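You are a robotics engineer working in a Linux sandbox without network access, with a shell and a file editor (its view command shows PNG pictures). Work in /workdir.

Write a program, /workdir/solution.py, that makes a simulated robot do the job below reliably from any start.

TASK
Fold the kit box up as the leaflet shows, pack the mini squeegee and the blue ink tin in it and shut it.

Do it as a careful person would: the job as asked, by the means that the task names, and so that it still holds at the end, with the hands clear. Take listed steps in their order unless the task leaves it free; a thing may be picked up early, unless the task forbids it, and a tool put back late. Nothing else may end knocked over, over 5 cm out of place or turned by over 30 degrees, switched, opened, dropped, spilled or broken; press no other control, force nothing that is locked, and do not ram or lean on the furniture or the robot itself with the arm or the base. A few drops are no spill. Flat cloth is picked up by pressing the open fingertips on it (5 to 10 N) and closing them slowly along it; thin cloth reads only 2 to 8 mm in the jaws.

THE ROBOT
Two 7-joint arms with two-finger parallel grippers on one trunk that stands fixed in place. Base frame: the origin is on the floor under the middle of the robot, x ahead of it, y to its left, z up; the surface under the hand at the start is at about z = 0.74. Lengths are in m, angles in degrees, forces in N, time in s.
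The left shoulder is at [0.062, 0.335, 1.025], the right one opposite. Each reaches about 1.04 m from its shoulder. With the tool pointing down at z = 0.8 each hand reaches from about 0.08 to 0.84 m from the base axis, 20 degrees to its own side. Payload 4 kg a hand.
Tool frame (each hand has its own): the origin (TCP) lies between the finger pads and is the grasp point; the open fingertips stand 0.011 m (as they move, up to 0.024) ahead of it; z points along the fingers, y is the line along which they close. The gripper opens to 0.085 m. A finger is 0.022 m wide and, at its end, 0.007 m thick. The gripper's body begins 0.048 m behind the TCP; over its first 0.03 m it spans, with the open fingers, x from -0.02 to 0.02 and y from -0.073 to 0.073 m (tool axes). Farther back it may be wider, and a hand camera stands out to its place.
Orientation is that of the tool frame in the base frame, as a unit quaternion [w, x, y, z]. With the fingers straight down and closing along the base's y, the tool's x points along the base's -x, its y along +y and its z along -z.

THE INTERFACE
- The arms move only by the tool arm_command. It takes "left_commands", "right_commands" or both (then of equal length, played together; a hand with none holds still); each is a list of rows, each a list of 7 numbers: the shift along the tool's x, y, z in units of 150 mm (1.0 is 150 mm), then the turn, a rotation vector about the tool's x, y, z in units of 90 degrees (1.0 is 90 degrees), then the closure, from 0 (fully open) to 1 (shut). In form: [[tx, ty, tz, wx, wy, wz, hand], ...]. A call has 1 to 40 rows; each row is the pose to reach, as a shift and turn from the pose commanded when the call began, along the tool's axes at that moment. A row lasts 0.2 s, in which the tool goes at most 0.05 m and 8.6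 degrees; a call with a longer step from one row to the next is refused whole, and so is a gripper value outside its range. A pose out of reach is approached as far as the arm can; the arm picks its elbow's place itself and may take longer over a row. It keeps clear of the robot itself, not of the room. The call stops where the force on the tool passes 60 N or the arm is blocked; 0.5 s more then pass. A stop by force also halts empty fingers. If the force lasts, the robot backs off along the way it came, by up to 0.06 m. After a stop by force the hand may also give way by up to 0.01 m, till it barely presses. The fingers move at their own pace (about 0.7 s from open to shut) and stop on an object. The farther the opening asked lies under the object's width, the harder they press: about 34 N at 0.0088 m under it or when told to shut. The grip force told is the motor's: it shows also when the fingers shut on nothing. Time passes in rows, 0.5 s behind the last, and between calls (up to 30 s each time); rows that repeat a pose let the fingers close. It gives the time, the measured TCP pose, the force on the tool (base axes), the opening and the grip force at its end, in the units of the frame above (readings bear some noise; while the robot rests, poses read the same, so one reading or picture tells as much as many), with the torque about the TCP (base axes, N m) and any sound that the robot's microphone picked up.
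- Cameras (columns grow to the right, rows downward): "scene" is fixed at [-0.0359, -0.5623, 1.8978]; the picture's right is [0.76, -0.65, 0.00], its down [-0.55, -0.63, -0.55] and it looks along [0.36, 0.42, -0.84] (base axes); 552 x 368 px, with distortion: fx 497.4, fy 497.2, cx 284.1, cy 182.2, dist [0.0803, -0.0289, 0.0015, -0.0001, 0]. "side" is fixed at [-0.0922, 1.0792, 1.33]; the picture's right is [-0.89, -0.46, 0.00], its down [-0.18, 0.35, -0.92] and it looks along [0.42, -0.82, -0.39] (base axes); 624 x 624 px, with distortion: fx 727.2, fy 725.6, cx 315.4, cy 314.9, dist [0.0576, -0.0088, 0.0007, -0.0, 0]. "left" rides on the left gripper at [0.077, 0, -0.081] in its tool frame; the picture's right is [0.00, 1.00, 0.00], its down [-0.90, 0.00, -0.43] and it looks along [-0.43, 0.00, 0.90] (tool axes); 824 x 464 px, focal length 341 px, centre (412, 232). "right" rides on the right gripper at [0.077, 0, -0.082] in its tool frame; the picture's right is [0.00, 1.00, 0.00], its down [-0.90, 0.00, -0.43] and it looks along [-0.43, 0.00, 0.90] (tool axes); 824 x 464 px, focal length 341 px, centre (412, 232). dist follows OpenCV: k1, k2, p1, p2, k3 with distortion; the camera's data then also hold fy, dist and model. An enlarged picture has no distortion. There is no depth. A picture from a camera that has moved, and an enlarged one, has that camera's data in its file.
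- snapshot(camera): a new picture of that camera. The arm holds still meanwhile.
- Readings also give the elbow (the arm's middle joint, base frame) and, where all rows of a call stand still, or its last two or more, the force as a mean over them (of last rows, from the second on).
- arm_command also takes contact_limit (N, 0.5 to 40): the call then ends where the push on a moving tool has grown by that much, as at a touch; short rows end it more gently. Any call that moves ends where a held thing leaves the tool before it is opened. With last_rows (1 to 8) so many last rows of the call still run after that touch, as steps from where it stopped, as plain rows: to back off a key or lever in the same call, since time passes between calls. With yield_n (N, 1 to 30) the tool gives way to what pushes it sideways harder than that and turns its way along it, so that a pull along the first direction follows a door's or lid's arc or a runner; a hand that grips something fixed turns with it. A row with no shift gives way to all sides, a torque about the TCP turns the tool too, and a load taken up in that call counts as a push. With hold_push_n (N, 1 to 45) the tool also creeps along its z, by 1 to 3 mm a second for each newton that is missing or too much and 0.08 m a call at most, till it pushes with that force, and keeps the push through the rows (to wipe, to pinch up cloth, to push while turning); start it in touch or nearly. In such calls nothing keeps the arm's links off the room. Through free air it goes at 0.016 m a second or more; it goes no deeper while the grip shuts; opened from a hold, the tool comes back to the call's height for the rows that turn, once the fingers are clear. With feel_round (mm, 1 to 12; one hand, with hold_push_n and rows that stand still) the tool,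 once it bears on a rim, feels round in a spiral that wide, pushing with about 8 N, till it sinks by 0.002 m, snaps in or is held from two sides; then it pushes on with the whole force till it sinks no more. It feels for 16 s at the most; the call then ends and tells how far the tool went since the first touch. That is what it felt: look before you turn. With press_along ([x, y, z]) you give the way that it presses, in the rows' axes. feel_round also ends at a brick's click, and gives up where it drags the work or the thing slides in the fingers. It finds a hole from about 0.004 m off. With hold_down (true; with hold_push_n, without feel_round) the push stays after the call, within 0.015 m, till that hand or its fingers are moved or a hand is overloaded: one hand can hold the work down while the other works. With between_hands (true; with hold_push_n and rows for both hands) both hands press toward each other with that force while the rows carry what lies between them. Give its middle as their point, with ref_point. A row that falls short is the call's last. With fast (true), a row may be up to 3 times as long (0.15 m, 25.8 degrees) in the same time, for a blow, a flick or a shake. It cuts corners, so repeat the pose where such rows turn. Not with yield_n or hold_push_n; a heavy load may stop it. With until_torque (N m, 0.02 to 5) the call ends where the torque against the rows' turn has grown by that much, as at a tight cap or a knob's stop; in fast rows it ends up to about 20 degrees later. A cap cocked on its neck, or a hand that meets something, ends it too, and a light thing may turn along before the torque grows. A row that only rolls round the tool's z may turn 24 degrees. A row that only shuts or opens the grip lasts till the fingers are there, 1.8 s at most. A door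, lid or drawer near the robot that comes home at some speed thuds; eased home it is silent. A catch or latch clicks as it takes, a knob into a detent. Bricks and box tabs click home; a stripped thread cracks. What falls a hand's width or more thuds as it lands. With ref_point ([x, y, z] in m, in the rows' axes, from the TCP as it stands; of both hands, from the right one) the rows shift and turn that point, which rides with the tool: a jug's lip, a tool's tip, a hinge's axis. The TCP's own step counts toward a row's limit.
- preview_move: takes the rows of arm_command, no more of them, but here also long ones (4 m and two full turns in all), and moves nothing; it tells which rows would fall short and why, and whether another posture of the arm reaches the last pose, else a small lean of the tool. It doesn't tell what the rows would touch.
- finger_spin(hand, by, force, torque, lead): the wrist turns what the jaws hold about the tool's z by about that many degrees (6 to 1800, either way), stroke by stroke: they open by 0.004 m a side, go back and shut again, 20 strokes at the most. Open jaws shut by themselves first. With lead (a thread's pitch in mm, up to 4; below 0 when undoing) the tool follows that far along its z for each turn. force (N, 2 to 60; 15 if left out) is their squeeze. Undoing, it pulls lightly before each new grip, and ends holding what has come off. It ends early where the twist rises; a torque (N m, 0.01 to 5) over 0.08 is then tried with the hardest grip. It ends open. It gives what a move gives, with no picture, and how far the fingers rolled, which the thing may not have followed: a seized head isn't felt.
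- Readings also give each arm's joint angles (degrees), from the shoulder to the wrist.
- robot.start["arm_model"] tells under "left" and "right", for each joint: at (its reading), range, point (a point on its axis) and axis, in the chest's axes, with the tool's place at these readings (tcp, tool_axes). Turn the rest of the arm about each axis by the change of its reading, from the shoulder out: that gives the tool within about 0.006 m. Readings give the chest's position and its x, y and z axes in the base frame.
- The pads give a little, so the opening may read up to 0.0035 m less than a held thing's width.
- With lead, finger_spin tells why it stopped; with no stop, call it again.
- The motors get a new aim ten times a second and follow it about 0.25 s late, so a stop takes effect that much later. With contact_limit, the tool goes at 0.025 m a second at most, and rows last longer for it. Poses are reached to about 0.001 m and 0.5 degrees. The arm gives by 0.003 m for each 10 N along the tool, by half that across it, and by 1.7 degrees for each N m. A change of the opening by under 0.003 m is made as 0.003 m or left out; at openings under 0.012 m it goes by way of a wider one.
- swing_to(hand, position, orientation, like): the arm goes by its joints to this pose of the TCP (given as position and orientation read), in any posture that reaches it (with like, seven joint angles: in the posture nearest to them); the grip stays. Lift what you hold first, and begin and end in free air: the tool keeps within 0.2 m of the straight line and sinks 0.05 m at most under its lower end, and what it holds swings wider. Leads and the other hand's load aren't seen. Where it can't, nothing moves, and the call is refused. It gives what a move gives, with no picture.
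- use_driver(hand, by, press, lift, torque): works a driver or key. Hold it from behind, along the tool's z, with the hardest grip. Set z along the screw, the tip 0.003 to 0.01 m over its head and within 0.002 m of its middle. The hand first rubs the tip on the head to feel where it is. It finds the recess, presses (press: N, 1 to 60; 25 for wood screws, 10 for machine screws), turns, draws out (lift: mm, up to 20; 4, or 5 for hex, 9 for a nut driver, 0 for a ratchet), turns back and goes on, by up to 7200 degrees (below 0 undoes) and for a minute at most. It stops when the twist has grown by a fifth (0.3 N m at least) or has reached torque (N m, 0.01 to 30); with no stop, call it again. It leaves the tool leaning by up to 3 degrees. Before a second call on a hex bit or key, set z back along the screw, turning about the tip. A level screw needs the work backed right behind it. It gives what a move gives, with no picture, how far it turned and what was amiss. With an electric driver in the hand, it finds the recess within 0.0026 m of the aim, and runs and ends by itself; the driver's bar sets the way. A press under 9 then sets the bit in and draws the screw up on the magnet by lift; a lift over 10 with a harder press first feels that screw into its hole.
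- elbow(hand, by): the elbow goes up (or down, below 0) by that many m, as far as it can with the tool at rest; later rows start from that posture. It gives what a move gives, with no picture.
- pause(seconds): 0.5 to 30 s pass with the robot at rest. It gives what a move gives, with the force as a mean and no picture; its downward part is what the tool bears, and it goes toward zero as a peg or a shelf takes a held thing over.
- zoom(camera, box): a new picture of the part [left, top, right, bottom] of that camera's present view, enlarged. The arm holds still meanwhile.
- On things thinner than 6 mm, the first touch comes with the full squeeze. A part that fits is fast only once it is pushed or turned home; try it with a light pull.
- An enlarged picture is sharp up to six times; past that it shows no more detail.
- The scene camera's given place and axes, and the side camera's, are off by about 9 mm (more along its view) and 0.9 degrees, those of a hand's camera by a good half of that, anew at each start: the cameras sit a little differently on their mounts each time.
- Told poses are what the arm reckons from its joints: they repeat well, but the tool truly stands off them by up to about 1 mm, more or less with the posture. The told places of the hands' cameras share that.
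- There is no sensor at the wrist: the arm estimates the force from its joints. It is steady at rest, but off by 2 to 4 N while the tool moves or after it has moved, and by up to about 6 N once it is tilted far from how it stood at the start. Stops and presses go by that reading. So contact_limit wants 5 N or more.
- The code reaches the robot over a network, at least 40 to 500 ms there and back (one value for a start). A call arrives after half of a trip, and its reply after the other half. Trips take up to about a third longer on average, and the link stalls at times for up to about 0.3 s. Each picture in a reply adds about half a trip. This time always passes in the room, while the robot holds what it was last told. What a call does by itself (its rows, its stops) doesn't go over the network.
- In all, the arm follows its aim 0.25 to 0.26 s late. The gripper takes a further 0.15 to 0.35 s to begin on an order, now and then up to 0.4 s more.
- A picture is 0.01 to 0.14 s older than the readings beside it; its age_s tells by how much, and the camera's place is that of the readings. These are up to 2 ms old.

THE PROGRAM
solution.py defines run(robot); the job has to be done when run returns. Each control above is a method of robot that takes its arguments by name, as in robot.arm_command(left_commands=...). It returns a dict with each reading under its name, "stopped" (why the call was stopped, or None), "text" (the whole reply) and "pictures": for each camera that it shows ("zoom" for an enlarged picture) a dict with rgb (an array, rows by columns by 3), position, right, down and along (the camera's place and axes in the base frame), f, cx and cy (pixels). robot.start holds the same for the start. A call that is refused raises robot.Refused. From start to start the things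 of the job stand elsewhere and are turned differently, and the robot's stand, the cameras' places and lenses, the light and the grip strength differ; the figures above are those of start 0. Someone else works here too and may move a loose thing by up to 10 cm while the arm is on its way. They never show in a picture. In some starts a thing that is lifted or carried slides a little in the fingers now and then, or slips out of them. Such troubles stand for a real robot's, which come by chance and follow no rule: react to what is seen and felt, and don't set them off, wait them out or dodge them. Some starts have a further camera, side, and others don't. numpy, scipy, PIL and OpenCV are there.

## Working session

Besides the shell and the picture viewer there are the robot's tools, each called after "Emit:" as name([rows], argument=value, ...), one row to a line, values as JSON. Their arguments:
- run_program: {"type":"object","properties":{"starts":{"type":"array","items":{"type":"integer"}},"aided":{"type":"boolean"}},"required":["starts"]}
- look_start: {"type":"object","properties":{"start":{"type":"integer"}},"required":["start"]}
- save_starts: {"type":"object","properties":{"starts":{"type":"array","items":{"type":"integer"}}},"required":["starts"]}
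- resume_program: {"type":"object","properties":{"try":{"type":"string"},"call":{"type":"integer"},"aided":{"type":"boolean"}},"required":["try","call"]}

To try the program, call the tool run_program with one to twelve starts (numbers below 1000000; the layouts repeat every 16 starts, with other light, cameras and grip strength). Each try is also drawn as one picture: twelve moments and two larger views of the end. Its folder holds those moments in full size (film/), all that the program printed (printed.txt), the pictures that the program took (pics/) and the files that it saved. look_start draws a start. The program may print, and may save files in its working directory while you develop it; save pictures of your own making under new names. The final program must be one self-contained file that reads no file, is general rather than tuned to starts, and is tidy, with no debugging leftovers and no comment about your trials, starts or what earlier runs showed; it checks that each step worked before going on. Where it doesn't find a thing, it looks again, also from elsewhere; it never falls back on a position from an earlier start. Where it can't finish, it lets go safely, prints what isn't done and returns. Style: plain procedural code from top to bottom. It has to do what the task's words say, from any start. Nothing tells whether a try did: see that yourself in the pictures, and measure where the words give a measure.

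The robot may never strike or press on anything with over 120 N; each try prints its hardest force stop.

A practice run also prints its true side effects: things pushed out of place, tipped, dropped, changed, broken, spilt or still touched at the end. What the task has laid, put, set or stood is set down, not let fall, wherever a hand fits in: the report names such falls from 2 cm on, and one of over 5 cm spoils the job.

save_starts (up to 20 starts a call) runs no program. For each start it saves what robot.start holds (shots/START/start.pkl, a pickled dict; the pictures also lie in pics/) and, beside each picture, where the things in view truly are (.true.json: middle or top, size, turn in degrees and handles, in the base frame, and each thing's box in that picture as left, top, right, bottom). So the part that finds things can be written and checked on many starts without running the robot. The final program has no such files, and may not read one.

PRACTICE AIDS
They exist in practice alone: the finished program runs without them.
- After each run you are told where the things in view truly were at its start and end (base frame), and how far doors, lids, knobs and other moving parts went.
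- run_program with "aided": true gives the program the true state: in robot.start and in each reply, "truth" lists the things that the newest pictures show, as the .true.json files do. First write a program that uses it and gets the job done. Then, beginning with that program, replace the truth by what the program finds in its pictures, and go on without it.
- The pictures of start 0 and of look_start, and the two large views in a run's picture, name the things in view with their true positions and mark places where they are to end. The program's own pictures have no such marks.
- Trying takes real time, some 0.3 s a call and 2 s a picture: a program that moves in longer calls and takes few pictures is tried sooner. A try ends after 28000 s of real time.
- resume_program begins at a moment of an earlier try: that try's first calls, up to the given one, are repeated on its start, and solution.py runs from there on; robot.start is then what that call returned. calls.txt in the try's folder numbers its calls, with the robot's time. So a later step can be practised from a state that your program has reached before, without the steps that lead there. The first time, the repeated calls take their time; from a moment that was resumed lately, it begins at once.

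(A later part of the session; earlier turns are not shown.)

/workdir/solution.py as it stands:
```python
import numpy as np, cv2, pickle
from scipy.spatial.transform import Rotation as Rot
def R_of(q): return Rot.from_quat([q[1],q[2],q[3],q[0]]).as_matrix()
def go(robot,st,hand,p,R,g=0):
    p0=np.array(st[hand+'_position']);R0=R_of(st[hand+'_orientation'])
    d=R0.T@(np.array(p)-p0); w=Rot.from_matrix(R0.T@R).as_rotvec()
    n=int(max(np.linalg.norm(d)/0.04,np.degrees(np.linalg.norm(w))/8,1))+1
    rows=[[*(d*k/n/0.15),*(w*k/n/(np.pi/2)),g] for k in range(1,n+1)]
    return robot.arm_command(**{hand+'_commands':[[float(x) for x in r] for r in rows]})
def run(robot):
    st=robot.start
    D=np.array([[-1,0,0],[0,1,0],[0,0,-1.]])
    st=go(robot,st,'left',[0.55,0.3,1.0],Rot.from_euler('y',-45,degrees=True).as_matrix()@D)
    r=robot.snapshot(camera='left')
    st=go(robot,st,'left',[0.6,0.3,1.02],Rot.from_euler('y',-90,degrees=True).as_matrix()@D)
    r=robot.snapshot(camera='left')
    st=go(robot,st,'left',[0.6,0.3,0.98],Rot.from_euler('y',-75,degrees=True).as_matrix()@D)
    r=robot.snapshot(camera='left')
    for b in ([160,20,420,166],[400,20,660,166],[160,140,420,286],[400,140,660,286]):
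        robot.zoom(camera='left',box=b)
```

Emit:
run_program(starts=[11])

```text
start 11: the program ran to its end; ended at 8 s after 10 calls; force stops 0; side effects: none; picture: runs/003_start11/film.png
truly, at the start (base frame, m): kit box middle [0.436, 0.177, 0.741], turned -21.0 degrees; mini squeegee middle [0.441, -0.22, 0.748], turned 0.0 degrees; kit box inside top [0.437, 0.179, 0.743], turned -21.0 degrees; blue ink tin middle [0.613, -0.02, 0.748], turned -80.0 degrees; kit box right back ear middle [0.579, 0.227, 0.741], turned to 0.0 degrees (shut 90.0, open 0.0); kit box right lid wing middle [0.605, 0.327, 0.741], turned to 0.0 degrees (shut 90.0, open 0.0); kit box back wall middle [0.472, 0.271, 0.741], turned to -0.0 degrees (shut 90.0, open 0.0); kit box lid middle [0.507, 0.361, 0.741], turned to 0.0 degrees (shut 90.0, open 0.0); kit box right side middle [0.545, 0.136, 0.741], turned to -0.0 degrees (shut 90.0, open 0.0); kit box lid flap middle [0.539, 0.445, 0.741], turned to -0.0 degrees (shut 90.0, open 0.0); kit box left lid wing middle [0.411, 0.401, 0.741], turned to 0.0 degrees (shut 90.0, open 0.0); box leaflet middle [0.834, 0.316, 0.873], turned -86.0 degrees; kit box left back ear middle [0.363, 0.31, 0.741], turned to 0.0 degrees (shut 90.0, open 0.0); kit box right front ear middle [0.51, 0.045, 0.741], turned to -0.0 degrees (shut 90.0, open 0.0); kit box left side middle [0.328, 0.219, 0.741], turned to -0.0 degrees (shut 90.0, open 0.0); kit box front wall middle [0.4, 0.083, 0.741], turned to -0.0 degrees (shut 90.0, open 0.0)
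truly, at the end (base frame, m): kit box middle [0.436, 0.177, 0.741], turned -21.0 degrees; mini squeegee middle [0.441, -0.22, 0.748], turned 0.0 degrees; kit box inside top [0.437, 0.179, 0.743], turned -21.0 degrees; blue ink tin middle [0.613, -0.02, 0.748], turned -80.0 degrees; kit box right lid wing middle [0.605, 0.327, 0.741], turned to 0.0 degrees (shut 90.0, open 0.0); kit box right back ear middle [0.579, 0.227, 0.741], turned to 0.0 degrees (shut 90.0, open 0.0); kit box lid middle [0.507, 0.361, 0.741], turned to 0.0 degrees (shut 90.0, open 0.0); kit box back wall middle [0.472, 0.271, 0.741], turned to -0.0 degrees (shut 90.0, open 0.0); box leaflet middle [0.834, 0.316, 0.873], turned -86.0 degrees; kit box lid flap middle [0.539, 0.445, 0.741], turned to -0.0 degrees (shut 90.0, open 0.0); kit box right side middle [0.545, 0.136, 0.741], turned to -0.0 degrees (shut 90.0, open 0.0); kit box left lid wing middle [0.411, 0.401, 0.741], turned to 0.0 degrees (shut 90.0, open 0.0); kit box left back ear middle [0.363, 0.31, 0.741], turned to 0.0 degrees (shut 90.0, open 0.0); kit box inner wall middle [0.378, 0.023, 0.741], turned to -0.0 degrees (shut 90.0, open 0.0); kit box right front ear middle [0.51, 0.045, 0.741], turned to -0.0 degrees (shut 90.0, open 0.0); kit box wall top middle [0.389, 0.053, 0.741], turned to -0.0 degrees (shut 90.0, open 0.0)
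truly, parts that move: kit box right back ear turns from 90 (shut) to 0 (open) degrees: 0 at the start, 0 to 0 on the way, 0 at the end; kit box right lid wing turns from 90 (shut) to 0 (open) degrees: 0 at the start, 0 to 0 on the way, 0 at the end; kit box back wall turns from 90 (shut) to 0 (open) degrees: -0 at the start, -0 to -0 on the way, -0 at the end; kit box lid turns from 90 (shut) to 0 (open) degrees: 0 at the start, 0 to 0 on the way, 0 at the end; kit box right side turns from 90 (shut) to 0 (open) degrees: -0 at the start, -0 to -0 on the way, -0 at the end; kit box lid flap turns from 90 (shut) to 0 (open) degrees: -0 at the start, -0 to -0 on the way, -0 at the end; kit box left lid wing turns from 90 (shut) to 0 (open) degrees: 0 at the start, 0 to 0 on the way, 0 at the end; kit box left back ear turns from 90 (shut) to 0 (open) degrees: 0 at the start, 0 to 0 on the way, 0 at the end
```

```bash
cd /workdir; ls runs/003_start11/pics/*.png; python3 - <<'E'
import cv2,numpy as np
P='runs/003_start11/pics/'
a=[cv2.imread(P+n)[::-1,::-1] for n in ['002_left.png','004_left.png','006_left.png']]
cv2.imwrite('tmp/a.png',np.vstack(a))
a=[cv2.imread(P+n)[::-1,::-1] for n in ['010_zoom.png','009_zoom.png','008_zoom.png','007_zoom.png']]
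cv2.imwrite('tmp/b.png',np.vstack([np.hstack(a[:2]),np.hstack(a[2:])]))
E
```

```text
runs/003_start11/pics/000_left.png
runs/003_start11/pics/000_right.png
runs/003_start11/pics/000_scene.png
runs/003_start11/pics/000_side.png
runs/003_start11/pics/002_left.png
runs/003_start11/pics/005_left.png
runs/003_start11/pics/007_left.png
runs/003_start11/pics/008_zoom.png
runs/003_start11/pics/009_zoom.png
runs/003_start11/pics/010_zoom.png
runs/003_start11/pics/011_zoom.png[ WARN:0@0.020] global loadsave.cpp:275 findDecoder imread_('runs/003_start11/pics/004_left.png'): can't open/read file: check file path/integrity
Traceback (most recent call last):
  File "<stdin>", line 3, in <module>
TypeError: 'NoneType' object is not subscriptable
```

View /workdir/tmp/a.png

```text
The path /workdir/tmp/a.png does not exist. Please provide a valid path.
```

View /workdir/tmp/b.png

```text
The path /workdir/tmp/b.png does not exist. Please provide a valid path.
```

```bash
cd /workdir; cat runs/003_start11/calls.txt; python3 - <<'E'
import cv2,numpy as np
P='runs/003_start11/pics/'
a=[cv2.imread(P+n)[::-1,::-1] for n in ['002_left.png','005_left.png','007_left.png']]
cv2.imwrite('tmp/a.png',np.vstack(a))
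a=[cv2.imread(P+n)[::-1,::-1] for n in ['011_zoom.png','010_zoom.png','009_zoom.png','008_zoom.png']]
cv2.imwrite('tmp/b.png',np.vstack([np.hstack(a[:2]),np.hstack(a[2:])]))
E
```

```text
1 3.5 s arm_command
2 3.6 s snapshot
3 5.8 s arm_command
4 6.0 s snapshot
5 7.1 s arm_command
6 7.2 s snapshot
7 7.4 s zoom
8 7.6 s zoom
9 7.8 s zoom
10 8.0 s zoom
```

View /workdir/tmp/a.png

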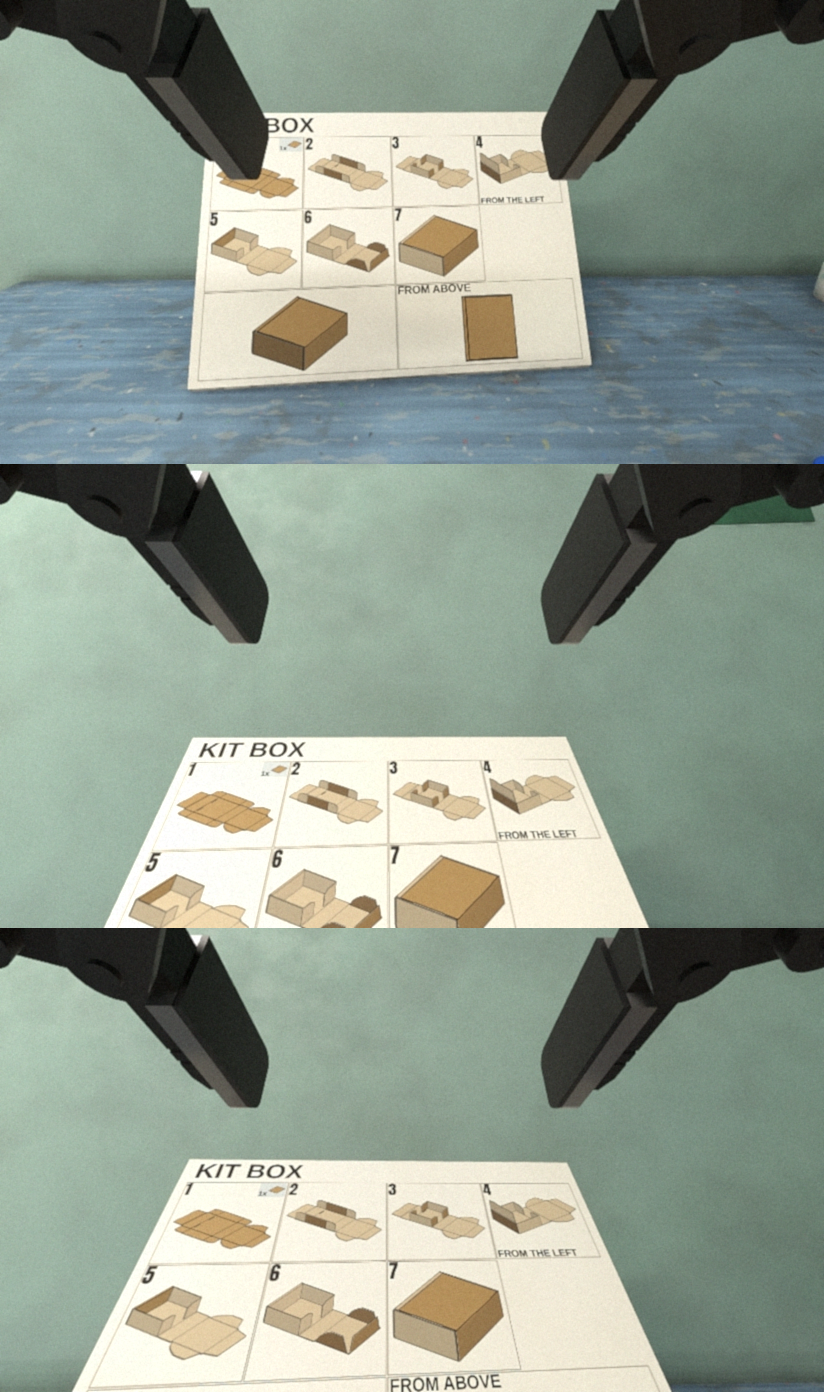

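View /workdir/tmp/b.png

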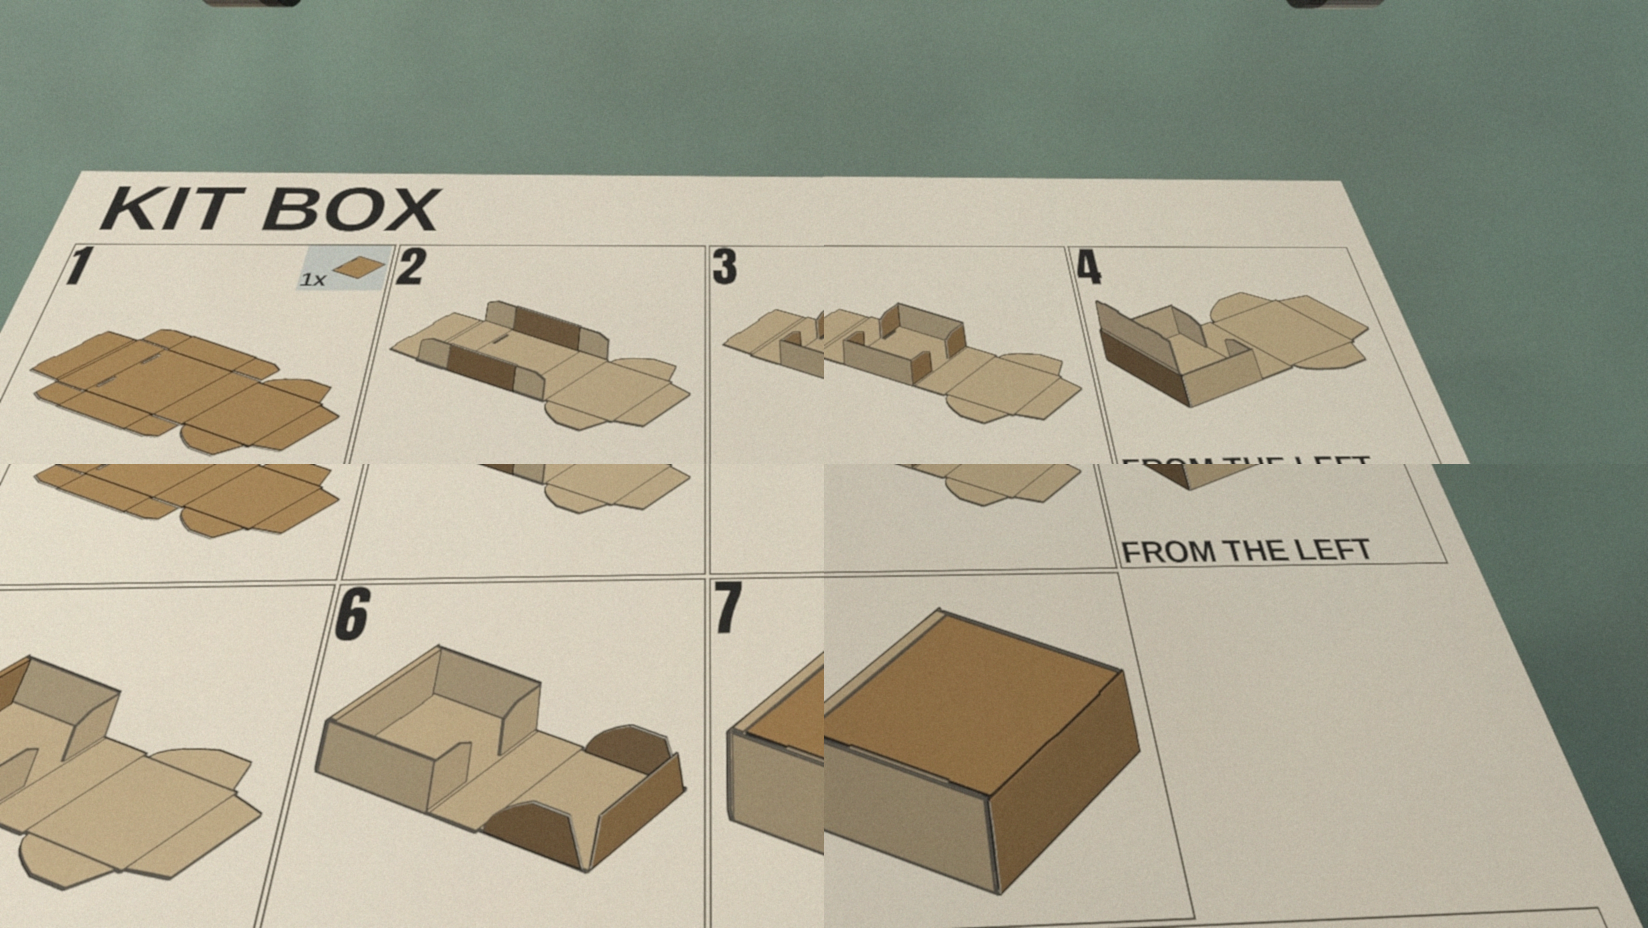

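```bash
cd /workdir; cat > tmp/geo.py <<'E'
import json,cv2,numpy as np,collections
acc=collections.defaultdict(list)
for s in range(16):
    th={}
    for c in ['scene','left','right','side']:
        for t in json.load(open(f'shots/{s}/pics/000_{c}.true.json'))['things']: th[t['name']]=t
    c=np.array(th['kit box']['centre'][:2]);
    # refine yaw
    if 'kit box lid' in th and 'kit box front wall' in th:
        d=np.array(th['kit box lid']['centre'][:2])-np.array(th['kit box front wall']['centre'][:2]); a=np.arctan2(d[1],d[0])-np.pi/2
    else: a=np.radians(th['kit box']['yaw'])
    R=np.array([[np.cos(a),np.sin(a)],[-np.sin(a),np.cos(a)]])
    for n,t in th.items():
        if 'pivot' in t:
            acc[n].append(np.r_[R@(np.array(t['centre'][:2])-c),R@(np.array(t['pivot'][:2])-c),t['pivot'][2],(R@(np.array(t['handles'][0][:2])-c) if 'handles' in t else [0,0])])
for n,v in sorted(acc.items()): print(n,len(v),np.round(np.mean(v,0)*1000,1))
E
python3 tmp/geo.py
cat > lib.py <<'E'
import numpy as np, cv2, pickle
from scipy.spatial.transform import Rotation as Rot
S={}
def unit(v):
    v=np.array(v,float); return v/np.linalg.norm(v)
def R_of(q): return Rot.from_quat([q[1],q[2],q[3],q[0]]).as_matrix()
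def rot(axis,deg): return Rot.from_rotvec(unit(axis)*np.radians(deg)).as_matrix()
def begin(robot):
    S['robot']=robot; S['r']=robot.start; S['cmd']={}; S['grip']={}
    for h in ('left','right'):
        sync(h); S['grip'][h]=float(np.clip(1-robot.start[h+'_gripper_width']/0.085,0,1))
        if S['grip'][h]>0.95: S['grip'][h]=1.0
        if S['grip'][h]<0.03: S['grip'][h]=0.0
def meas(h): return np.array(S['r'][h+'_position']),R_of(S['r'][h+'_orientation'])
def sync(h): S['cmd'][h]=meas(h)
def force(h): return np.array(S['r'][h+'_contact_force'])
def frame(z,x):
    z=unit(z); x=unit(np.array(x,float)-z*np.dot(x,z)); return np.c_[x,np.cross(z,x),z]
def dense(start,way,step,turn):
    out=[];p0,R0,g0=start
    for p,R,g in way:
        w=Rot.from_matrix(R0.T@R).as_rotvec()
        n=max(1,int(np.ceil(max(np.linalg.norm(p-p0)/step,np.degrees(np.linalg.norm(w))/turn))))
        out+=[(p0+(p-p0)*k/n,R0@Rot.from_rotvec(w*k/n).as_matrix(),g) for k in range(1,n+1)]
        p0,R0=p,R
    return out
def rows_of(h,path):
    p0,R0=S['cmd'][h]
    return [[float(x) for x in (*(R0.T@(p-p0)/0.15),*(Rot.from_matrix(R0.T@R).as_rotvec()/(np.pi/2)),g)] for p,R,g in path]
def move(ways,step=0.04,turn=8,**kw):
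    paths={h:dense((*S['cmd'][h],0),w,step,turn) for h,w in ways.items()}
    n=max(len(p) for p in paths.values())
    for h in paths: paths[h]+=[paths[h][-1]]*(n-len(paths[h]))
    for i in range(0,n,40):
        S['r']=r=S['robot'].arm_command(**{h+'_commands':rows_of(h,p[i:i+40]) for h,p in paths.items()},**kw)
        for h,p in paths.items():
            q=p[i:i+40][-1]; S['cmd'][h]=q[:2]; S['grip'][h]=q[2]
            err=np.linalg.norm(meas(h)[0]-q[0])
            if r['stopped'] or err>0.006 or 'hold_push_n' in kw:
                if 'contact_limit' not in kw and 'hold_push_n' not in kw: print('!!',h,r['stopped'],round(err,4),extra(r))
                sync(h)
        if r['stopped']: return r['stopped']
def extra(r): return [l for l in r['text'].split('\n') if not l.startswith(('t:','left_','right_','chest'))]
def truth(r=None):
    r=r or S['r']; t=r['truth']
    t=t['things'] if isinstance(t,dict) else t
    return {x['name']:x for x in t}
def setbox(c,yaw):
    S['c']=np.array([c[0],c[1],0.74]); S['B']=rot([0,0,1],yaw)
def P(u,v,w): return S['c']+S['B']@np.array([u,v,w])/1000
def Dn(u,v,w): return S['B']@np.array([u,v,w],float)
def inbox(p): return S['B'].T@(p-S['c'])*1000
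def tip(p,R,g=1.0,off=(0,0,0)): return (p-R@(np.array([0,0,0.024])+np.array(off)/1000),R,g)
def tipof(h):
    p,R=meas(h); return inbox(p+R@np.array([0,0,0.024]))
def say(tag,*hands):
    print(tag,'t=%.0f'%S['r']['t'],*['%s tip %s F %s w %.1f'%(h,np.round(tipof(h),1),np.round(S['B'].T@force(h),1),S['r'][h+'_gripper_width']*1000) for h in hands],extra(S['r']))
def angles(tag,cam='side',box=None):
    r=S['robot'].zoom(camera=cam,box=box) if box else S['robot'].snapshot(camera=cam)
    if 'truth' in r:
        t=truth(r)
        print('  ',tag,{n[8:]:x['now'] for n,x in t.items() if 'now' in x and abs(x['now'])>0.5},[t['kit box'][k] for k in ('centre','yaw','tilt')] if 'kit box' in t else '')
    return r
def project(cam,p):
    d=np.atleast_2d(p)-cam['position']; x=d@cam['right']/(d@cam['along']); y=d@cam['down']/(d@cam['along'])
    return np.c_[cam['cx']+cam['f']*x,cam['cy']+cam['f']*y]
def peek(tag,cam='side',at=(0,0,40),half=0.2):
    if cam not in S.setdefault('fixed',{}):
        S['fixed'][cam]=S['robot'].start['pictures'].get(cam) or S['robot'].snapshot(camera=cam)['pictures'][cam]
    c=S['fixed'][cam]; x,y=project(c,P(*at))[0]; h=half*c['f']/np.linalg.norm(P(*at)-c['position']); H,W=c['rgb'].shape[:2]
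    return angles(tag,cam,[int(max(0,x-h)),int(max(0,y-h*H/W)),int(min(W,x+h)),int(min(H,y+h*H/W))])
E
cat > e1.py <<'E'
def run(robot):
    begin(robot)
    setbox((0.485,0.151),5.0)
    print({k:(v['centre'],v.get('yaw')) for k,v in truth().items() if 'centre' in v})
    D=frame([0,0,-1],[-1,0,0])
    V=rot([0,1,0],25.5)@D
    move({'left':[(np.array([0.50,0.2,1.0]),V,0)],'right':[(np.array([0.45,-0.2,1.0]),D,1)]})
    robot.snapshot(camera='left')
    for x in (150,410):
        for y in (60,190):
            robot.zoom(camera='left',box=[x,y,x+284,y+160])
    move({'left':[(np.array([0.60,0.2,1.0]),V,0)]})
    robot.snapshot(camera='left')
    for x in (150,410):
        robot.zoom(camera='left',box=[x,120,x+284,280])
    RL=frame(Dn(0,-np.sin(0.5),-np.cos(0.5)),Dn(-1,0,0))
    move({'left':[tip(P(20,55,60),RL),tip(P(20,55,14),RL)]})
    say('above','left')
    move({'left':[tip(P(20,55,0),RL)]},step=0.002,contact_limit=6)
    say('touch','left')
    p,R=S['cmd']['left']
    move({'left':[(p,R,1)]*8},hold_push_n=15,hold_down=True,press_along=[float(x) for x in R.T@np.array([0,0,-1.])])
    say('hold','left')
    RR=frame([0,0,-1],Dn(-1,0,0))
    move({'right':[tip(P(-144-11-6,-40,80),RR),tip(P(-144-11-6,-40,10),RR)]})
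    say('above','left','right')
    move({'right':[tip(P(-144-11-6,-40,-5),RR)]},step=0.001,contact_limit=6)
    say('touch','left','right')
    z=tipof('right')[2]
    peek('a')
    move({'right':[tip(P(-144-11-6,-40,z+1.5),RR)]})
    say('up','left','right')
    for u in (2,0,-1,-2):
        move({'right':[tip(P(-144-11-u,-40,z+1.5),RR)]})
        say('in%d'%u,'left','right')
    for a in (5,10,20,30):
        move({'right':[tip(P(-86-11-56*np.cos(np.radians(a)),-40,z+1.5+58*np.sin(np.radians(a))),RR)]})
        say('arc%d'%a,'left','right')
        peek('arc')
E
cat lib.py e1.py > solution.py
```

```text
kit box back wall 16 [4.000e-01 1.006e+02 2.000e-01 7.140e+01 7.410e+02 0.000e+00 0.000e+00]
kit box front wall 15 [ 1.00e-01 -1.01e+02  1.00e-01 -7.19e+01  7.41e+02  0.00e+00  0.00e+00]
kit box inner wall 11 [-0.000e+00 -1.651e+02 -2.000e-01 -1.366e+02  7.410e+02  0.000e+00
 -1.857e+02]
kit box left back ear 16 [-115.3   97.7 -116.1   68.1  741.  -103.9  120.2]
kit box left front ear 9 [-115.5  -97.6 -116.2  -68.1  741.  -104.1 -120.2]
kit box left lid wing 11 [-103.4  199.6  -81.7  196.5  741.  -123.7  213.9]
kit box left side 12 [-1.154e+02  1.000e-01 -8.610e+01  0.000e+00  7.410e+02  0.000e+00
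  0.000e+00]
kit box lid 14 [3.000e-01 1.963e+02 4.000e-01 1.295e+02 7.410e+02 0.000e+00 0.000e+00]
kit box lid flap 10 [4.000e-01 2.868e+02 4.000e-01 2.626e+02 7.410e+02 5.000e-01 3.045e+02]
kit box right back ear 15 [115.7  97.4 116.4  68.  741.  111.6 120. ]
kit box right front ear 13 [ 115.6  -97.9  116.3  -68.5  741.   111.4 -120.5]
kit box right lid wing 14 [104.  199.5  82.3 196.1 741.  124.4 213.7]
kit box right side 14 [ 1.159e+02 -2.000e-01  8.670e+01 -1.000e-01  7.410e+02  0.000e+00
  0.000e+00]
kit box wall top 11 [-1.000e-01 -1.333e+02  1.000e-01 -1.299e+02  7.410e+02  0.000e+00
  0.000e+00]
```

Emit:
run_program(starts=[10], aided=true)

```text
start 10: the program ran to its end; ended at 25 s after 29 calls; force stops 0; side effects: kit is still touched; picture: runs/004_start10/film.png
truly, at the start (base frame, m): kit box middle [0.485, 0.151, 0.741], turned 5.0 degrees; mini squeegee middle [0.617, -0.245, 0.748], turned 107.0 degrees; kit box inside top [0.485, 0.152, 0.743], turned 5.0 degrees; blue ink tin middle [0.493, -0.103, 0.748], turned -163.0 degrees; kit box back wall middle [0.477, 0.251, 0.741], turned to -0.0 degrees (shut 90.0, open 0.0); kit box right side middle [0.601, 0.161, 0.741], turned to -0.0 degrees (shut 90.0, open 0.0); kit box right back ear middle [0.592, 0.258, 0.741], turned to 0.0 degrees (shut 90.0, open 0.0); kit box front wall middle [0.494, 0.05, 0.741], turned to -0.0 degrees (shut 90.0, open 0.0); kit box left side middle [0.37, 0.141, 0.741], turned to -0.0 degrees (shut 90.0, open 0.0); kit box left back ear middle [0.362, 0.238, 0.741], turned to 0.0 degrees (shut 90.0, open 0.0); kit box lid middle [0.468, 0.346, 0.741], turned to 0.0 degrees (shut 90.0, open 0.0); kit box inner wall middle [0.5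, -0.014, 0.741], turned to -0.0 degrees (shut 90.0, open 0.0); kit box right front ear middle [0.609, 0.063, 0.741], turned to -0.0 degrees (shut 90.0, open 0.0); kit box right lid wing middle [0.571, 0.358, 0.741], turned to 0.0 degrees (shut 90.0, open 0.0); kit box wall top middle [0.497, 0.018, 0.741], turned to -0.0 degrees (shut 90.0, open 0.0); kit box left front ear middle [0.379, 0.043, 0.741], turned to -0.0 degrees (shut 90.0, open 0.0)
truly, at the end (base frame, m): kit box middle [0.486, 0.15, 0.741], turned 5.0 degrees; mini squeegee middle [0.617, -0.245, 0.748], turned 107.0 degrees; kit box inside top [0.486, 0.152, 0.743], turned 5.0 degrees; blue ink tin middle [0.493, -0.103, 0.748], turned -163.0 degrees; kit box back wall middle [0.477, 0.251, 0.741], turned to 0.1 degrees (shut 90.0, open 0.0); kit box left side middle [0.371, 0.14, 0.742], turned to 0.2 degrees (shut 90.0, open 0.0); kit box left front ear middle [0.38, 0.043, 0.742], turned to -0.0 degrees (shut 90.0, open 0.0); kit box right back ear middle [0.592, 0.258, 0.742], turned to 0.1 degrees (shut 90.0, open 0.0); kit box right side middle [0.601, 0.161, 0.742], turned to 0.0 degrees (shut 90.0, open 0.0); kit box lid middle [0.469, 0.346, 0.742], turned to -0.1 degrees (shut 90.0, open 0.0); kit box left back ear middle [0.362, 0.237, 0.742], turned to 0.1 degrees (shut 90.0, open 0.0); kit box right lid wing middle [0.572, 0.359, 0.742], turned to 0.0 degrees (shut 90.0, open 0.0); kit box front wall middle [0.495, 0.05, 0.742], turned to -0.0 degrees (shut 90.0, open 0.0); kit box wall top middle [0.498, 0.018, 0.742], turned to -0.0 degrees (shut 90.0, open 0.0); kit box left lid wing middle [0.365, 0.34, 0.742], turned to -0.0 degrees (shut 90.0, open 0.0); kit box right front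 ear middle [0.61, 0.064, 0.742], turned to -0.0 degrees (shut 90.0, open 0.0)
truly, parts that move: kit box back wall turns from 90 (shut) to 0 (open) degrees: -0 at the start, -0 to 0.1 on the way, 0.1 at the end; kit box right side turns from 90 (shut) to 0 (open) degrees: -0 at the start, -0 to -0 on the way, 0 at the end; kit box right back ear turns from 90 (shut) to 0 (open) degrees: 0 at the start, 0 to 0.1 on the way, 0.1 at the end; kit box front wall turns from 90 (shut) to 0 (open) degrees: -0 at the start, -0 to -0 on the way, -0 at the end; kit box left side turns from 90 (shut) to 0 (open) degrees: -0 at the start, -0 to 0.2 on the way, 0.2 at the end; kit box left back ear turns from 90 (shut) to 0 (open) degrees: 0 at the start, 0 to 0.1 on the way, 0.1 at the end; kit box lid turns from 90 (shut) to 0 (open) degrees: 0 at the start, -0.1 to 0 on the way, -0.1 at the end; kit box inner wall turns from 90 (shut) to 0 (open) degrees: -0 at the start, -0 to -0 on the way, -0 at the end
 allow a turn about the tool's z of: [60.0, -360.0]"]
above t=14 left tip [20.4 55.2  3. ] F [-1.7  0.2 14.4] w 0.0 right tip [-161.8  -40.9    9. ] F [-0.6 -0.1  0.1] w 0.0 ["right joints allow a turn about the tool's z of: [350.0, -100.0]"]
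touch t=17 left tip [20.4 55.2  3. ] F [-1.6  0.1 14.5] w 0.0 right tip [-1.615e+02 -4.100e+01 -1.000e-01] F [-0.  -0.4  0.2] w 0.0 ["right joints allow a turn about the tool's z of: [350.0, -100.0]", "stopped in row 14 (right hand): the force on the tool changed by as much as was asked; the commanded pose now lies on the row's line, as far along as the tool got"]
   a {} [[0.485, 0.151, 0.741], 5.0, 0]
up t=18 left tip [20.4 55.2  3. ] F [-1.6  0.1 14.5] w 0.0 right tip [-160.5  -40.4    1. ] F [-0.1 -0.7 -1.3] w 0.0 ["right joints allow a turn about the tool's z of: [350.0, -100.0]"]
in2 t=19 left tip [20.4 55.2  3. ] F [-1.6  0.1 14.5] w 0.0 right tip [-156.5  -40.9    1.5] F [-0.8  0.2 -0.7] w 0.0 ["right joints allow a turn about the tool's z of: [350.0, -100.0]"]
in0 t=20 left tip [20.5 55.2  3. ] F [-1.5  0.  14.4] w 0.0 right tip [-154.7  -40.6    1.7] F [-1.7  0.9 -0.5] w 0.0 ["right joints allow a turn about the tool's z of: [350.0, -100.0]"]
in-1 t=20 left tip [20.5 55.1  3. ] F [-1.4  0.  14.4] w 0.0 right tip [-154.6  -40.     1.5] F [-3.2  0.5 -1.1] w 0.0 ["right joints allow a turn about the tool's z of: [350.0, -100.0]"]
in-2 t=21 left tip [20.8 55.   3.1] F [-0.5 -0.7 16. ] w 0.0 right tip [-153.9  -40.2    1.5] F [-4.6  0.6 -0.7] w 0.0 ["right joints allow a turn about the tool's z of: [350.0, -90.0]"]
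arc5 t=22 left tip [21.1 54.7  3.2] F [ 0.1 -1.1 14. ] w 0.0 right tip [-150.9  -40.3    6.5] F [ 0.1 -0.4 -1.6] w 0.0 ["right joints allow a turn about the tool's z of: [350.0, -90.0]"]
   arc {} [[0.486, 0.15, 0.741], 5.0, 0]
arc10 t=23 left tip [21.1 54.7  3.2] F [-0.  -1.2 14. ] w 0.0 right tip [-151.7  -40.3   11.3] F [ 0.8 -0.1 -2.3] w 0.0 ["right joints allow a turn about the tool's z of: [350.0, -90.0]"]
   arc {} [[0.486, 0.15, 0.741], 5.0, 0]
arc20 t=24 left tip [21.1 54.7  3.2] F [ 0.1 -1.2 13.9] w 0.0 right tip [-149.3  -39.7   21.5] F [ 0.9 -0.3 -0.9] w 0.0 ["right joints allow a turn about the tool's z of: [350.0, -90.0]"]
   arc {} [[0.486, 0.15, 0.741], 5.0, 0]
arc30 t=25 left tip [21.1 54.7  3.2] F [-0.  -1.2 14.1] w 0.0 right tip [-144.5  -40.    30.3] F [-0.8 -0.  -1. ] w 0.0 ["right joints allow a turn about the tool's z of: [350.0, -90.0]"]
   arc {} [[0.486, 0.15, 0.741], 5.0, 0]
```

```bash
cd /workdir; head -5 runs/004_start10/printed.txt; ls runs/004_start10/pics/*.png
```

```text
{'kit box': ([0.485, 0.151, 0.741], 5.0), 'mini squeegee': ([0.617, -0.245, 0.748], 107.0), 'blue ink tin': ([0.493, -0.103, 0.748], -163.0), 'kit box back wall': ([0.477, 0.251, 0.741], None), 'kit box right side': ([0.601, 0.161, 0.741], None), 'kit box right back ear': ([0.592, 0.258, 0.741], None), 'kit box front wall': ([0.494, 0.05, 0.741], None), 'kit box left side': ([0.37, 0.141, 0.741], None), 'kit box left back ear': ([0.362, 0.238, 0.741], None), 'kit box lid': ([0.468, 0.346, 0.741], None), 'kit box inner wall': ([0.5, -0.014, 0.741], None), 'kit box right front ear': ([0.609, 0.063, 0.741], None), 'kit box right lid wing': ([0.571, 0.358, 0.741], None), 'kit box wall top': ([0.497, 0.018, 0.741], None), 'kit box left front ear': ([0.379, 0.043, 0.741], None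)}
!! left None 0.0261 ['left hand out of reach, approached as far as the arm can: row 3 (row 3: joint 6 at its end (1 is at the shoulder); short by 0.026 m and 0.0 degrees)', "left joints allow a turn about the tool's z of: [10.0, -340.0]"]
above t=7 left tip [19.7 55.  14.4] F [-1.8 -0.6  0.1] w 0.0 ["left joints allow a turn about the tool's z of: [60.0, -360.0]"]
touch t=9 left tip [20.4 55.2  4.3] F [ 0.8 -2.   2. ] w 0.0 ["left joints allow a turn about the tool's z of: [60.0, -360.0]", "stopped in row 8 (left hand): the force on the tool changed by as much as was asked; the commanded pose now lies on the row's line, as far along as the tool got"]
hold t=11 left tip [20.3 55.2  3. ] F [-1.8  0.3 14.5] w 0.0 ["left joints allow a turn about the tool's z of: [60.0, -360.0]"]
runs/004_start10/pics/000_left.png
runs/004_start10/pics/000_right.png
runs/004_start10/pics/000_scene.png
runs/004_start10/pics/000_side.png
runs/004_start10/pics/002_left.png
runs/004_start10/pics/003_zoom.png
runs/004_start10/pics/004_zoom.png
runs/004_start10/pics/005_zoom.png
runs/004_start10/pics/006_zoom.png
runs/004_start10/pics/008_left.png
runs/004_start10/pics/009_zoom.png
runs/004_start10/pics/010_zoom.png
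runs/004_start10/pics/018_zoom.png
runs/004_start10/pics/026_zoom.png
runs/004_start10/pics/028_zoom.png
runs/004_start10/pics/030_zoom.png
runs/004_start10/pics/033_zoom.png
```

View /workdir/runs/004_start10/film.png

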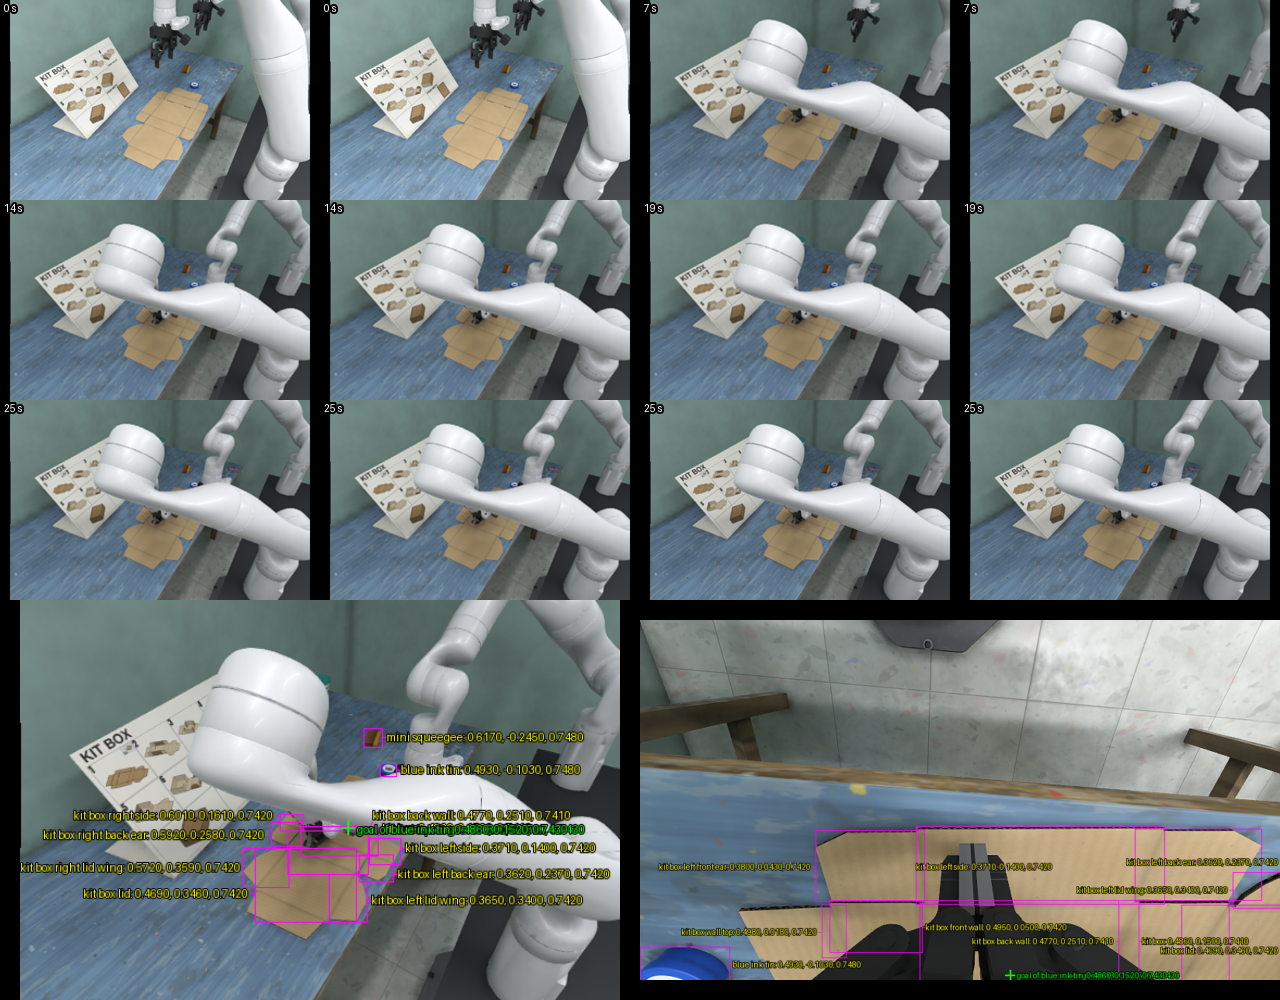

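```bash
cd /workdir; cat > tmp/ortho.py <<'E'
import json,cv2,numpy as np
P='runs/004_start10/pics/'
a=np.radians(5.0);c=np.array([0.485,0.151]);k=3
us=np.arange(-160*k,160*k)/k; vs=np.arange(-210*k,330*k)/k
V,U=np.meshgrid(vs,us)
W=np.stack([c[0]+(np.cos(a)*U-np.sin(a)*V)/1000,c[1]+(np.sin(a)*U+np.cos(a)*V)/1000,0*U+0.743],-1)
out=np.zeros(U.shape+(3,),np.uint8)
for n in ['008_left','002_left','003_zoom','004_zoom','005_zoom','006_zoom','009_zoom','010_zoom']:
    j=json.load(open(P+n+'.json'));im=cv2.imread(P+n+'.png');d=W-j['position'];z=d@j['along']
    x=(j['cx']+j['f']*(d@j['right'])/z).astype('f4');y=(j['cy']+j['f']*(d@j['down'])/z).astype('f4')
    o=cv2.remap(im,x,y,cv2.INTER_LINEAR);m=(x>0)&(y>0)&(x<823)&(y<463)&(o.max(-1)>0)
    if n=='002_left' or 'zoom' in n and n<'008': m&=U<40
    if n>'008' and 'zoom' in n: m&=U>=40
    out[m]=o[m]
for u in range(-150,160,50): cv2.putText(out,str(u),(2,int((u+160)*k)),0,0.4,(255,255,255)); cv2.line(out,(30,(u+160)*k),(45,(u+160)*k),(255,255,255))
for v in range(-200,330,50): cv2.putText(out,str(v),(int((v+210)*k),12),0,0.4,(255,255,255)); cv2.line(out,((v+210)*k,10),((v+210)*k,30),(255,255,255))
cv2.imwrite('tmp/a.png',out)
E
python3 tmp/ortho.py
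```

```text
(no output)
```

View /workdir/tmp/a.png

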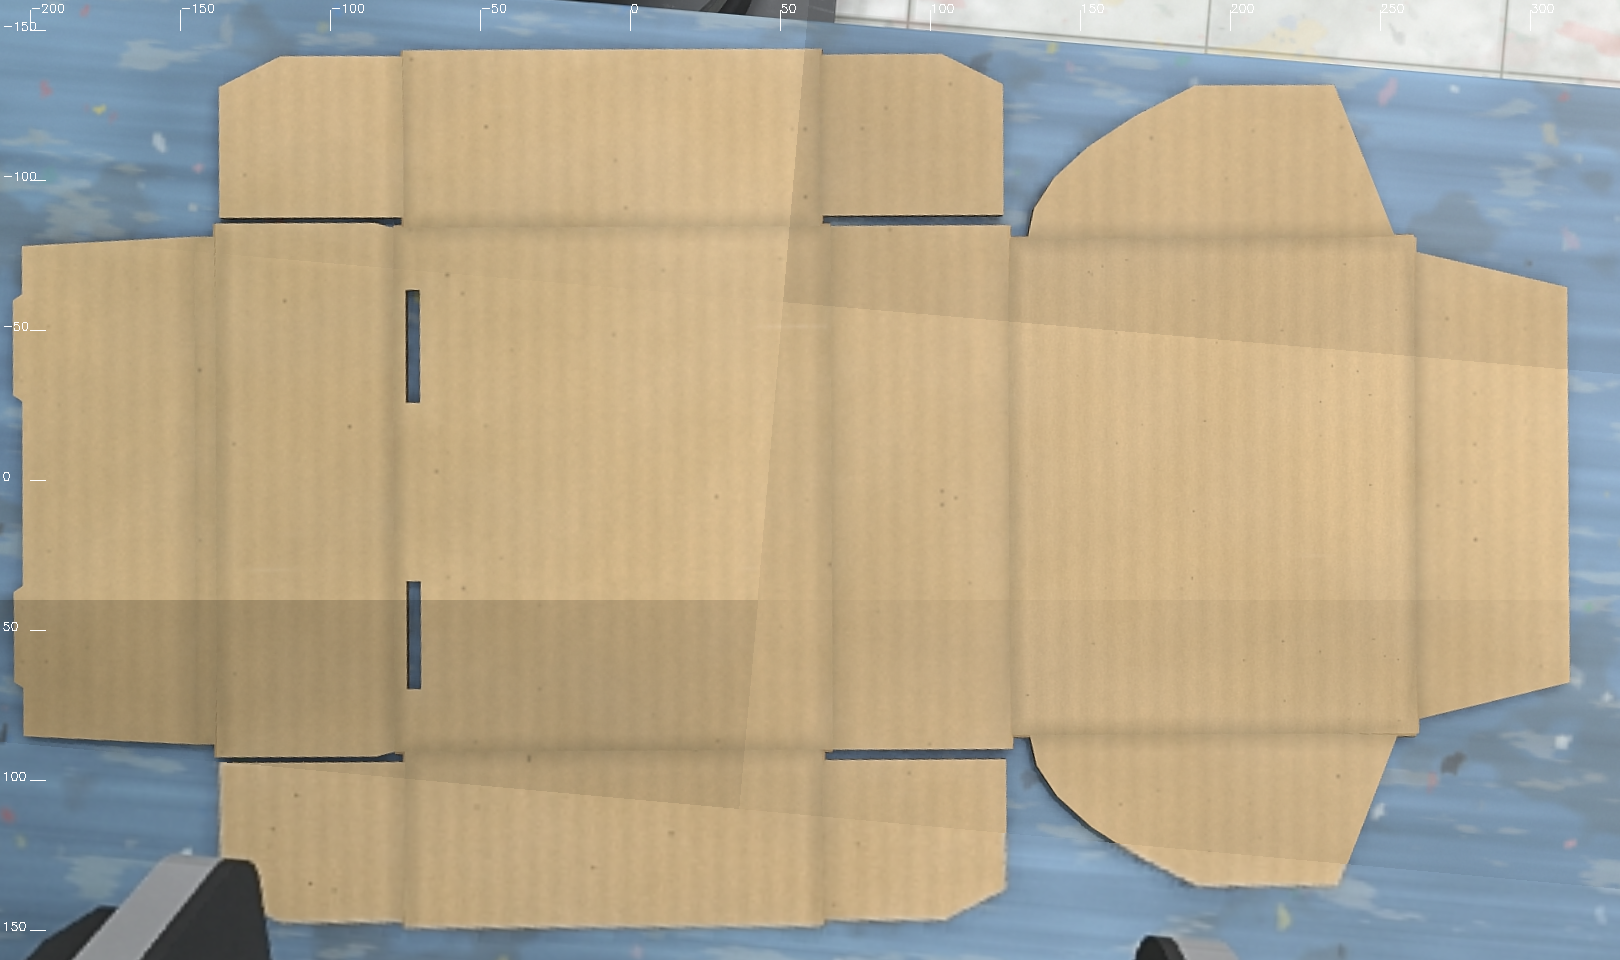

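```bash
cd /workdir; python3 - <<'E'
s=open('lib.py').read()
s=s.replace("if not l.startswith(('t:','left_','right_','chest'))]","if not l.startswith(('t:','left_','right_','chest','left joints allow','right joints allow','stopped in row'))]")
s=s.replace("S={}\n","S={}\nnp.set_printoptions(suppress=True,precision=3,linewidth=200)\n")
open('lib.py','w').write(s)
E
cat > e1.py <<'E'
def run(robot):
    begin(robot)
    # left camera looks level along -y at the right hand
    RL=rot([1,0,0],25.5)@frame([0,-1,0],[0,0,1])
    RL=frame(rot([1,0,0],-25.5)@np.array([0,-1.,0]),[0,0,1])
    print(RL@np.array([-0.43,0,0.9]))
    RR=frame([0,0,-1],[-1,0,0])
    T=np.array([0.45,-0.15,1.0])
    move({'right':[(T,RR,1)]})
    cam=np.array([0.45,0.15,1.03])
    print(robot.swing_to(hand='left',position=[float(x) for x in cam-RL@np.array([0.077,0,-0.081])],orientation=[float(x) for x in np.roll(Rot.from_matrix(RL).as_quat(),1)])['text'])
    for g in (1,0):
        for a in (0,-90):
            move({'right':[(T,rot([0,0,1],a)@RR,g)]*5})
            c=robot.snapshot(camera='left')['pictures']['left']
            x,y=project(c,T)[0]; print(x,y)
            robot.zoom(camera='left',box=[int(x-70),int(y-40),int(x+70),int(y+39)])
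            robot.zoom(camera='left',box=[int(x-220),int(max(0,y-215)),int(x+220),int(y+33)])
E
cat lib.py e1.py > solution.py
```

```text
(no output)
```

Emit:
run_program(starts=[10])

```text
start 10: the program crashed; ended at 2 s after 2 calls; force stops 0; side effects: none; picture: runs/005_start10/film.png
truly, at the start (base frame, m): kit box middle [0.485, 0.151, 0.741], turned 5.0 degrees; mini squeegee middle [0.617, -0.245, 0.748], turned 107.0 degrees; kit box inside top [0.485, 0.152, 0.743], turned 5.0 degrees; blue ink tin middle [0.493, -0.103, 0.748], turned -163.0 degrees; kit box back wall middle [0.477, 0.251, 0.741], turned to -0.0 degrees (shut 90.0, open 0.0); kit box right side middle [0.601, 0.161, 0.741], turned to -0.0 degrees (shut 90.0, open 0.0); kit box right back ear middle [0.592, 0.258, 0.741], turned to 0.0 degrees (shut 90.0, open 0.0); kit box front wall middle [0.494, 0.05, 0.741], turned to -0.0 degrees (shut 90.0, open 0.0); kit box left side middle [0.37, 0.141, 0.741], turned to -0.0 degrees (shut 90.0, open 0.0); kit box left back ear middle [0.362, 0.238, 0.741], turned to 0.0 degrees (shut 90.0, open 0.0); kit box lid middle [0.468, 0.346, 0.741], turned to 0.0 degrees (shut 90.0, open 0.0); kit box inner wall middle [0.5, -0.014, 0.741], turned to -0.0 degrees (shut 90.0, open 0.0); kit box right front ear middle [0.609, 0.063, 0.741], turned to -0.0 degrees (shut 90.0, open 0.0); kit box right lid wing middle [0.571, 0.358, 0.741], turned to 0.0 degrees (shut 90.0, open 0.0); kit box wall top middle [0.497, 0.018, 0.741], turned to -0.0 degrees (shut 90.0, open 0.0); kit box left front ear middle [0.379, 0.043, 0.741], turned to -0.0 degrees (shut 90.0, open 0.0)
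truly, at the end (base frame, m): kit box middle [0.485, 0.151, 0.741], turned 5.0 degrees; mini squeegee middle [0.617, -0.245, 0.748], turned 107.0 degrees; kit box inside top [0.485, 0.152, 0.743], turned 5.0 degrees; blue ink tin middle [0.493, -0.103, 0.748], turned -163.0 degrees; kit box inner wall middle [0.5, -0.014, 0.741], turned to -0.0 degrees (shut 90.0, open 0.0); kit box back wall middle [0.477, 0.251, 0.741], turned to -0.0 degrees (shut 90.0, open 0.0); kit box right side middle [0.601, 0.161, 0.741], turned to -0.0 degrees (shut 90.0, open 0.0); kit box right back ear middle [0.592, 0.258, 0.741], turned to 0.0 degrees (shut 90.0, open 0.0); kit box wall top middle [0.497, 0.018, 0.741], turned to -0.0 degrees (shut 90.0, open 0.0); kit box front wall middle [0.494, 0.05, 0.741], turned to -0.0 degrees (shut 90.0, open 0.0); kit box left side middle [0.37, 0.141, 0.741], turned to -0.0 degrees (shut 90.0, open 0.0); kit box left back ear middle [0.362, 0.238, 0.741], turned to 0.0 degrees (shut 90.0, open 0.0); kit box left front ear middle [0.379, 0.043, 0.741], turned to -0.0 degrees (shut 90.0, open 0.0); kit box lid middle [0.468, 0.346, 0.741], turned to 0.0 degrees (shut 90.0, open 0.0); kit box right front ear middle [0.609, 0.063, 0.741], turned to -0.0 degrees (shut 90.0, open 0.0); kit box right lid wing middle [0.571, 0.358, 0.741], turned to 0.0 degrees (shut 90.0, open 0.0)
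truly, parts that move: kit box back wall turns from 90 (shut) to 0 (open) degrees: -0 at the start, -0 to -0 on the way, -0 at the end; kit box right side turns from 90 (shut) to 0 (open) degrees: -0 at the start, -0 to -0 on the way, -0 at the end; kit box right back ear turns from 90 (shut) to 0 (open) degrees: 0 at the start, 0 to 0 on the way, 0 at the end; kit box front wall turns from 90 (shut) to 0 (open) degrees: -0 at the start, -0 to -0 on the way, -0 at the end; kit box left side turns from 90 (shut) to 0 (open) degrees: -0 at the start, -0 to -0 on the way, -0 at the end; kit box left back ear turns from 90 (shut) to 0 (open) degrees: 0 at the start, 0 to 0 on the way, 0 at the end; kit box lid turns from 90 (shut) to 0 (open) degrees: 0 at the start, 0 to 0 on the way, 0 at the end; kit box inner wall turns from 90 (shut) to 0 (open) degrees: -0 at the start, -0 to -0 on the way, -0 at the end
[ 0.    -0.997 -0.001]
Traceback (most recent call last):
  File "solution.py", line 83, in run
    print(robot.swing_to(hand='left',position=[float(x) for x in cam-RL@np.array([0.077,0,-0.081])],orientation=[float(x) for x in np.roll(Rot.from_matrix(RL).as_quat(),1)])['text'])
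          ~~~~~~~~~~~~~~^^^^^^^^^^^^^^^^^^^^^^^^^^^^^^^^^^^^^^^^^^^^^^^^^^^^^^^^^^^^^^^^^^^^^^^^^^^^^^^^^^^^^^^^^^^^^^^^^^^^^^^^^^^^^^^^^^^^^^^^^^^^^^^^^^^^^^^^^^^^^^^^^^^^^
Refused: it found no way there; nothing moved
```

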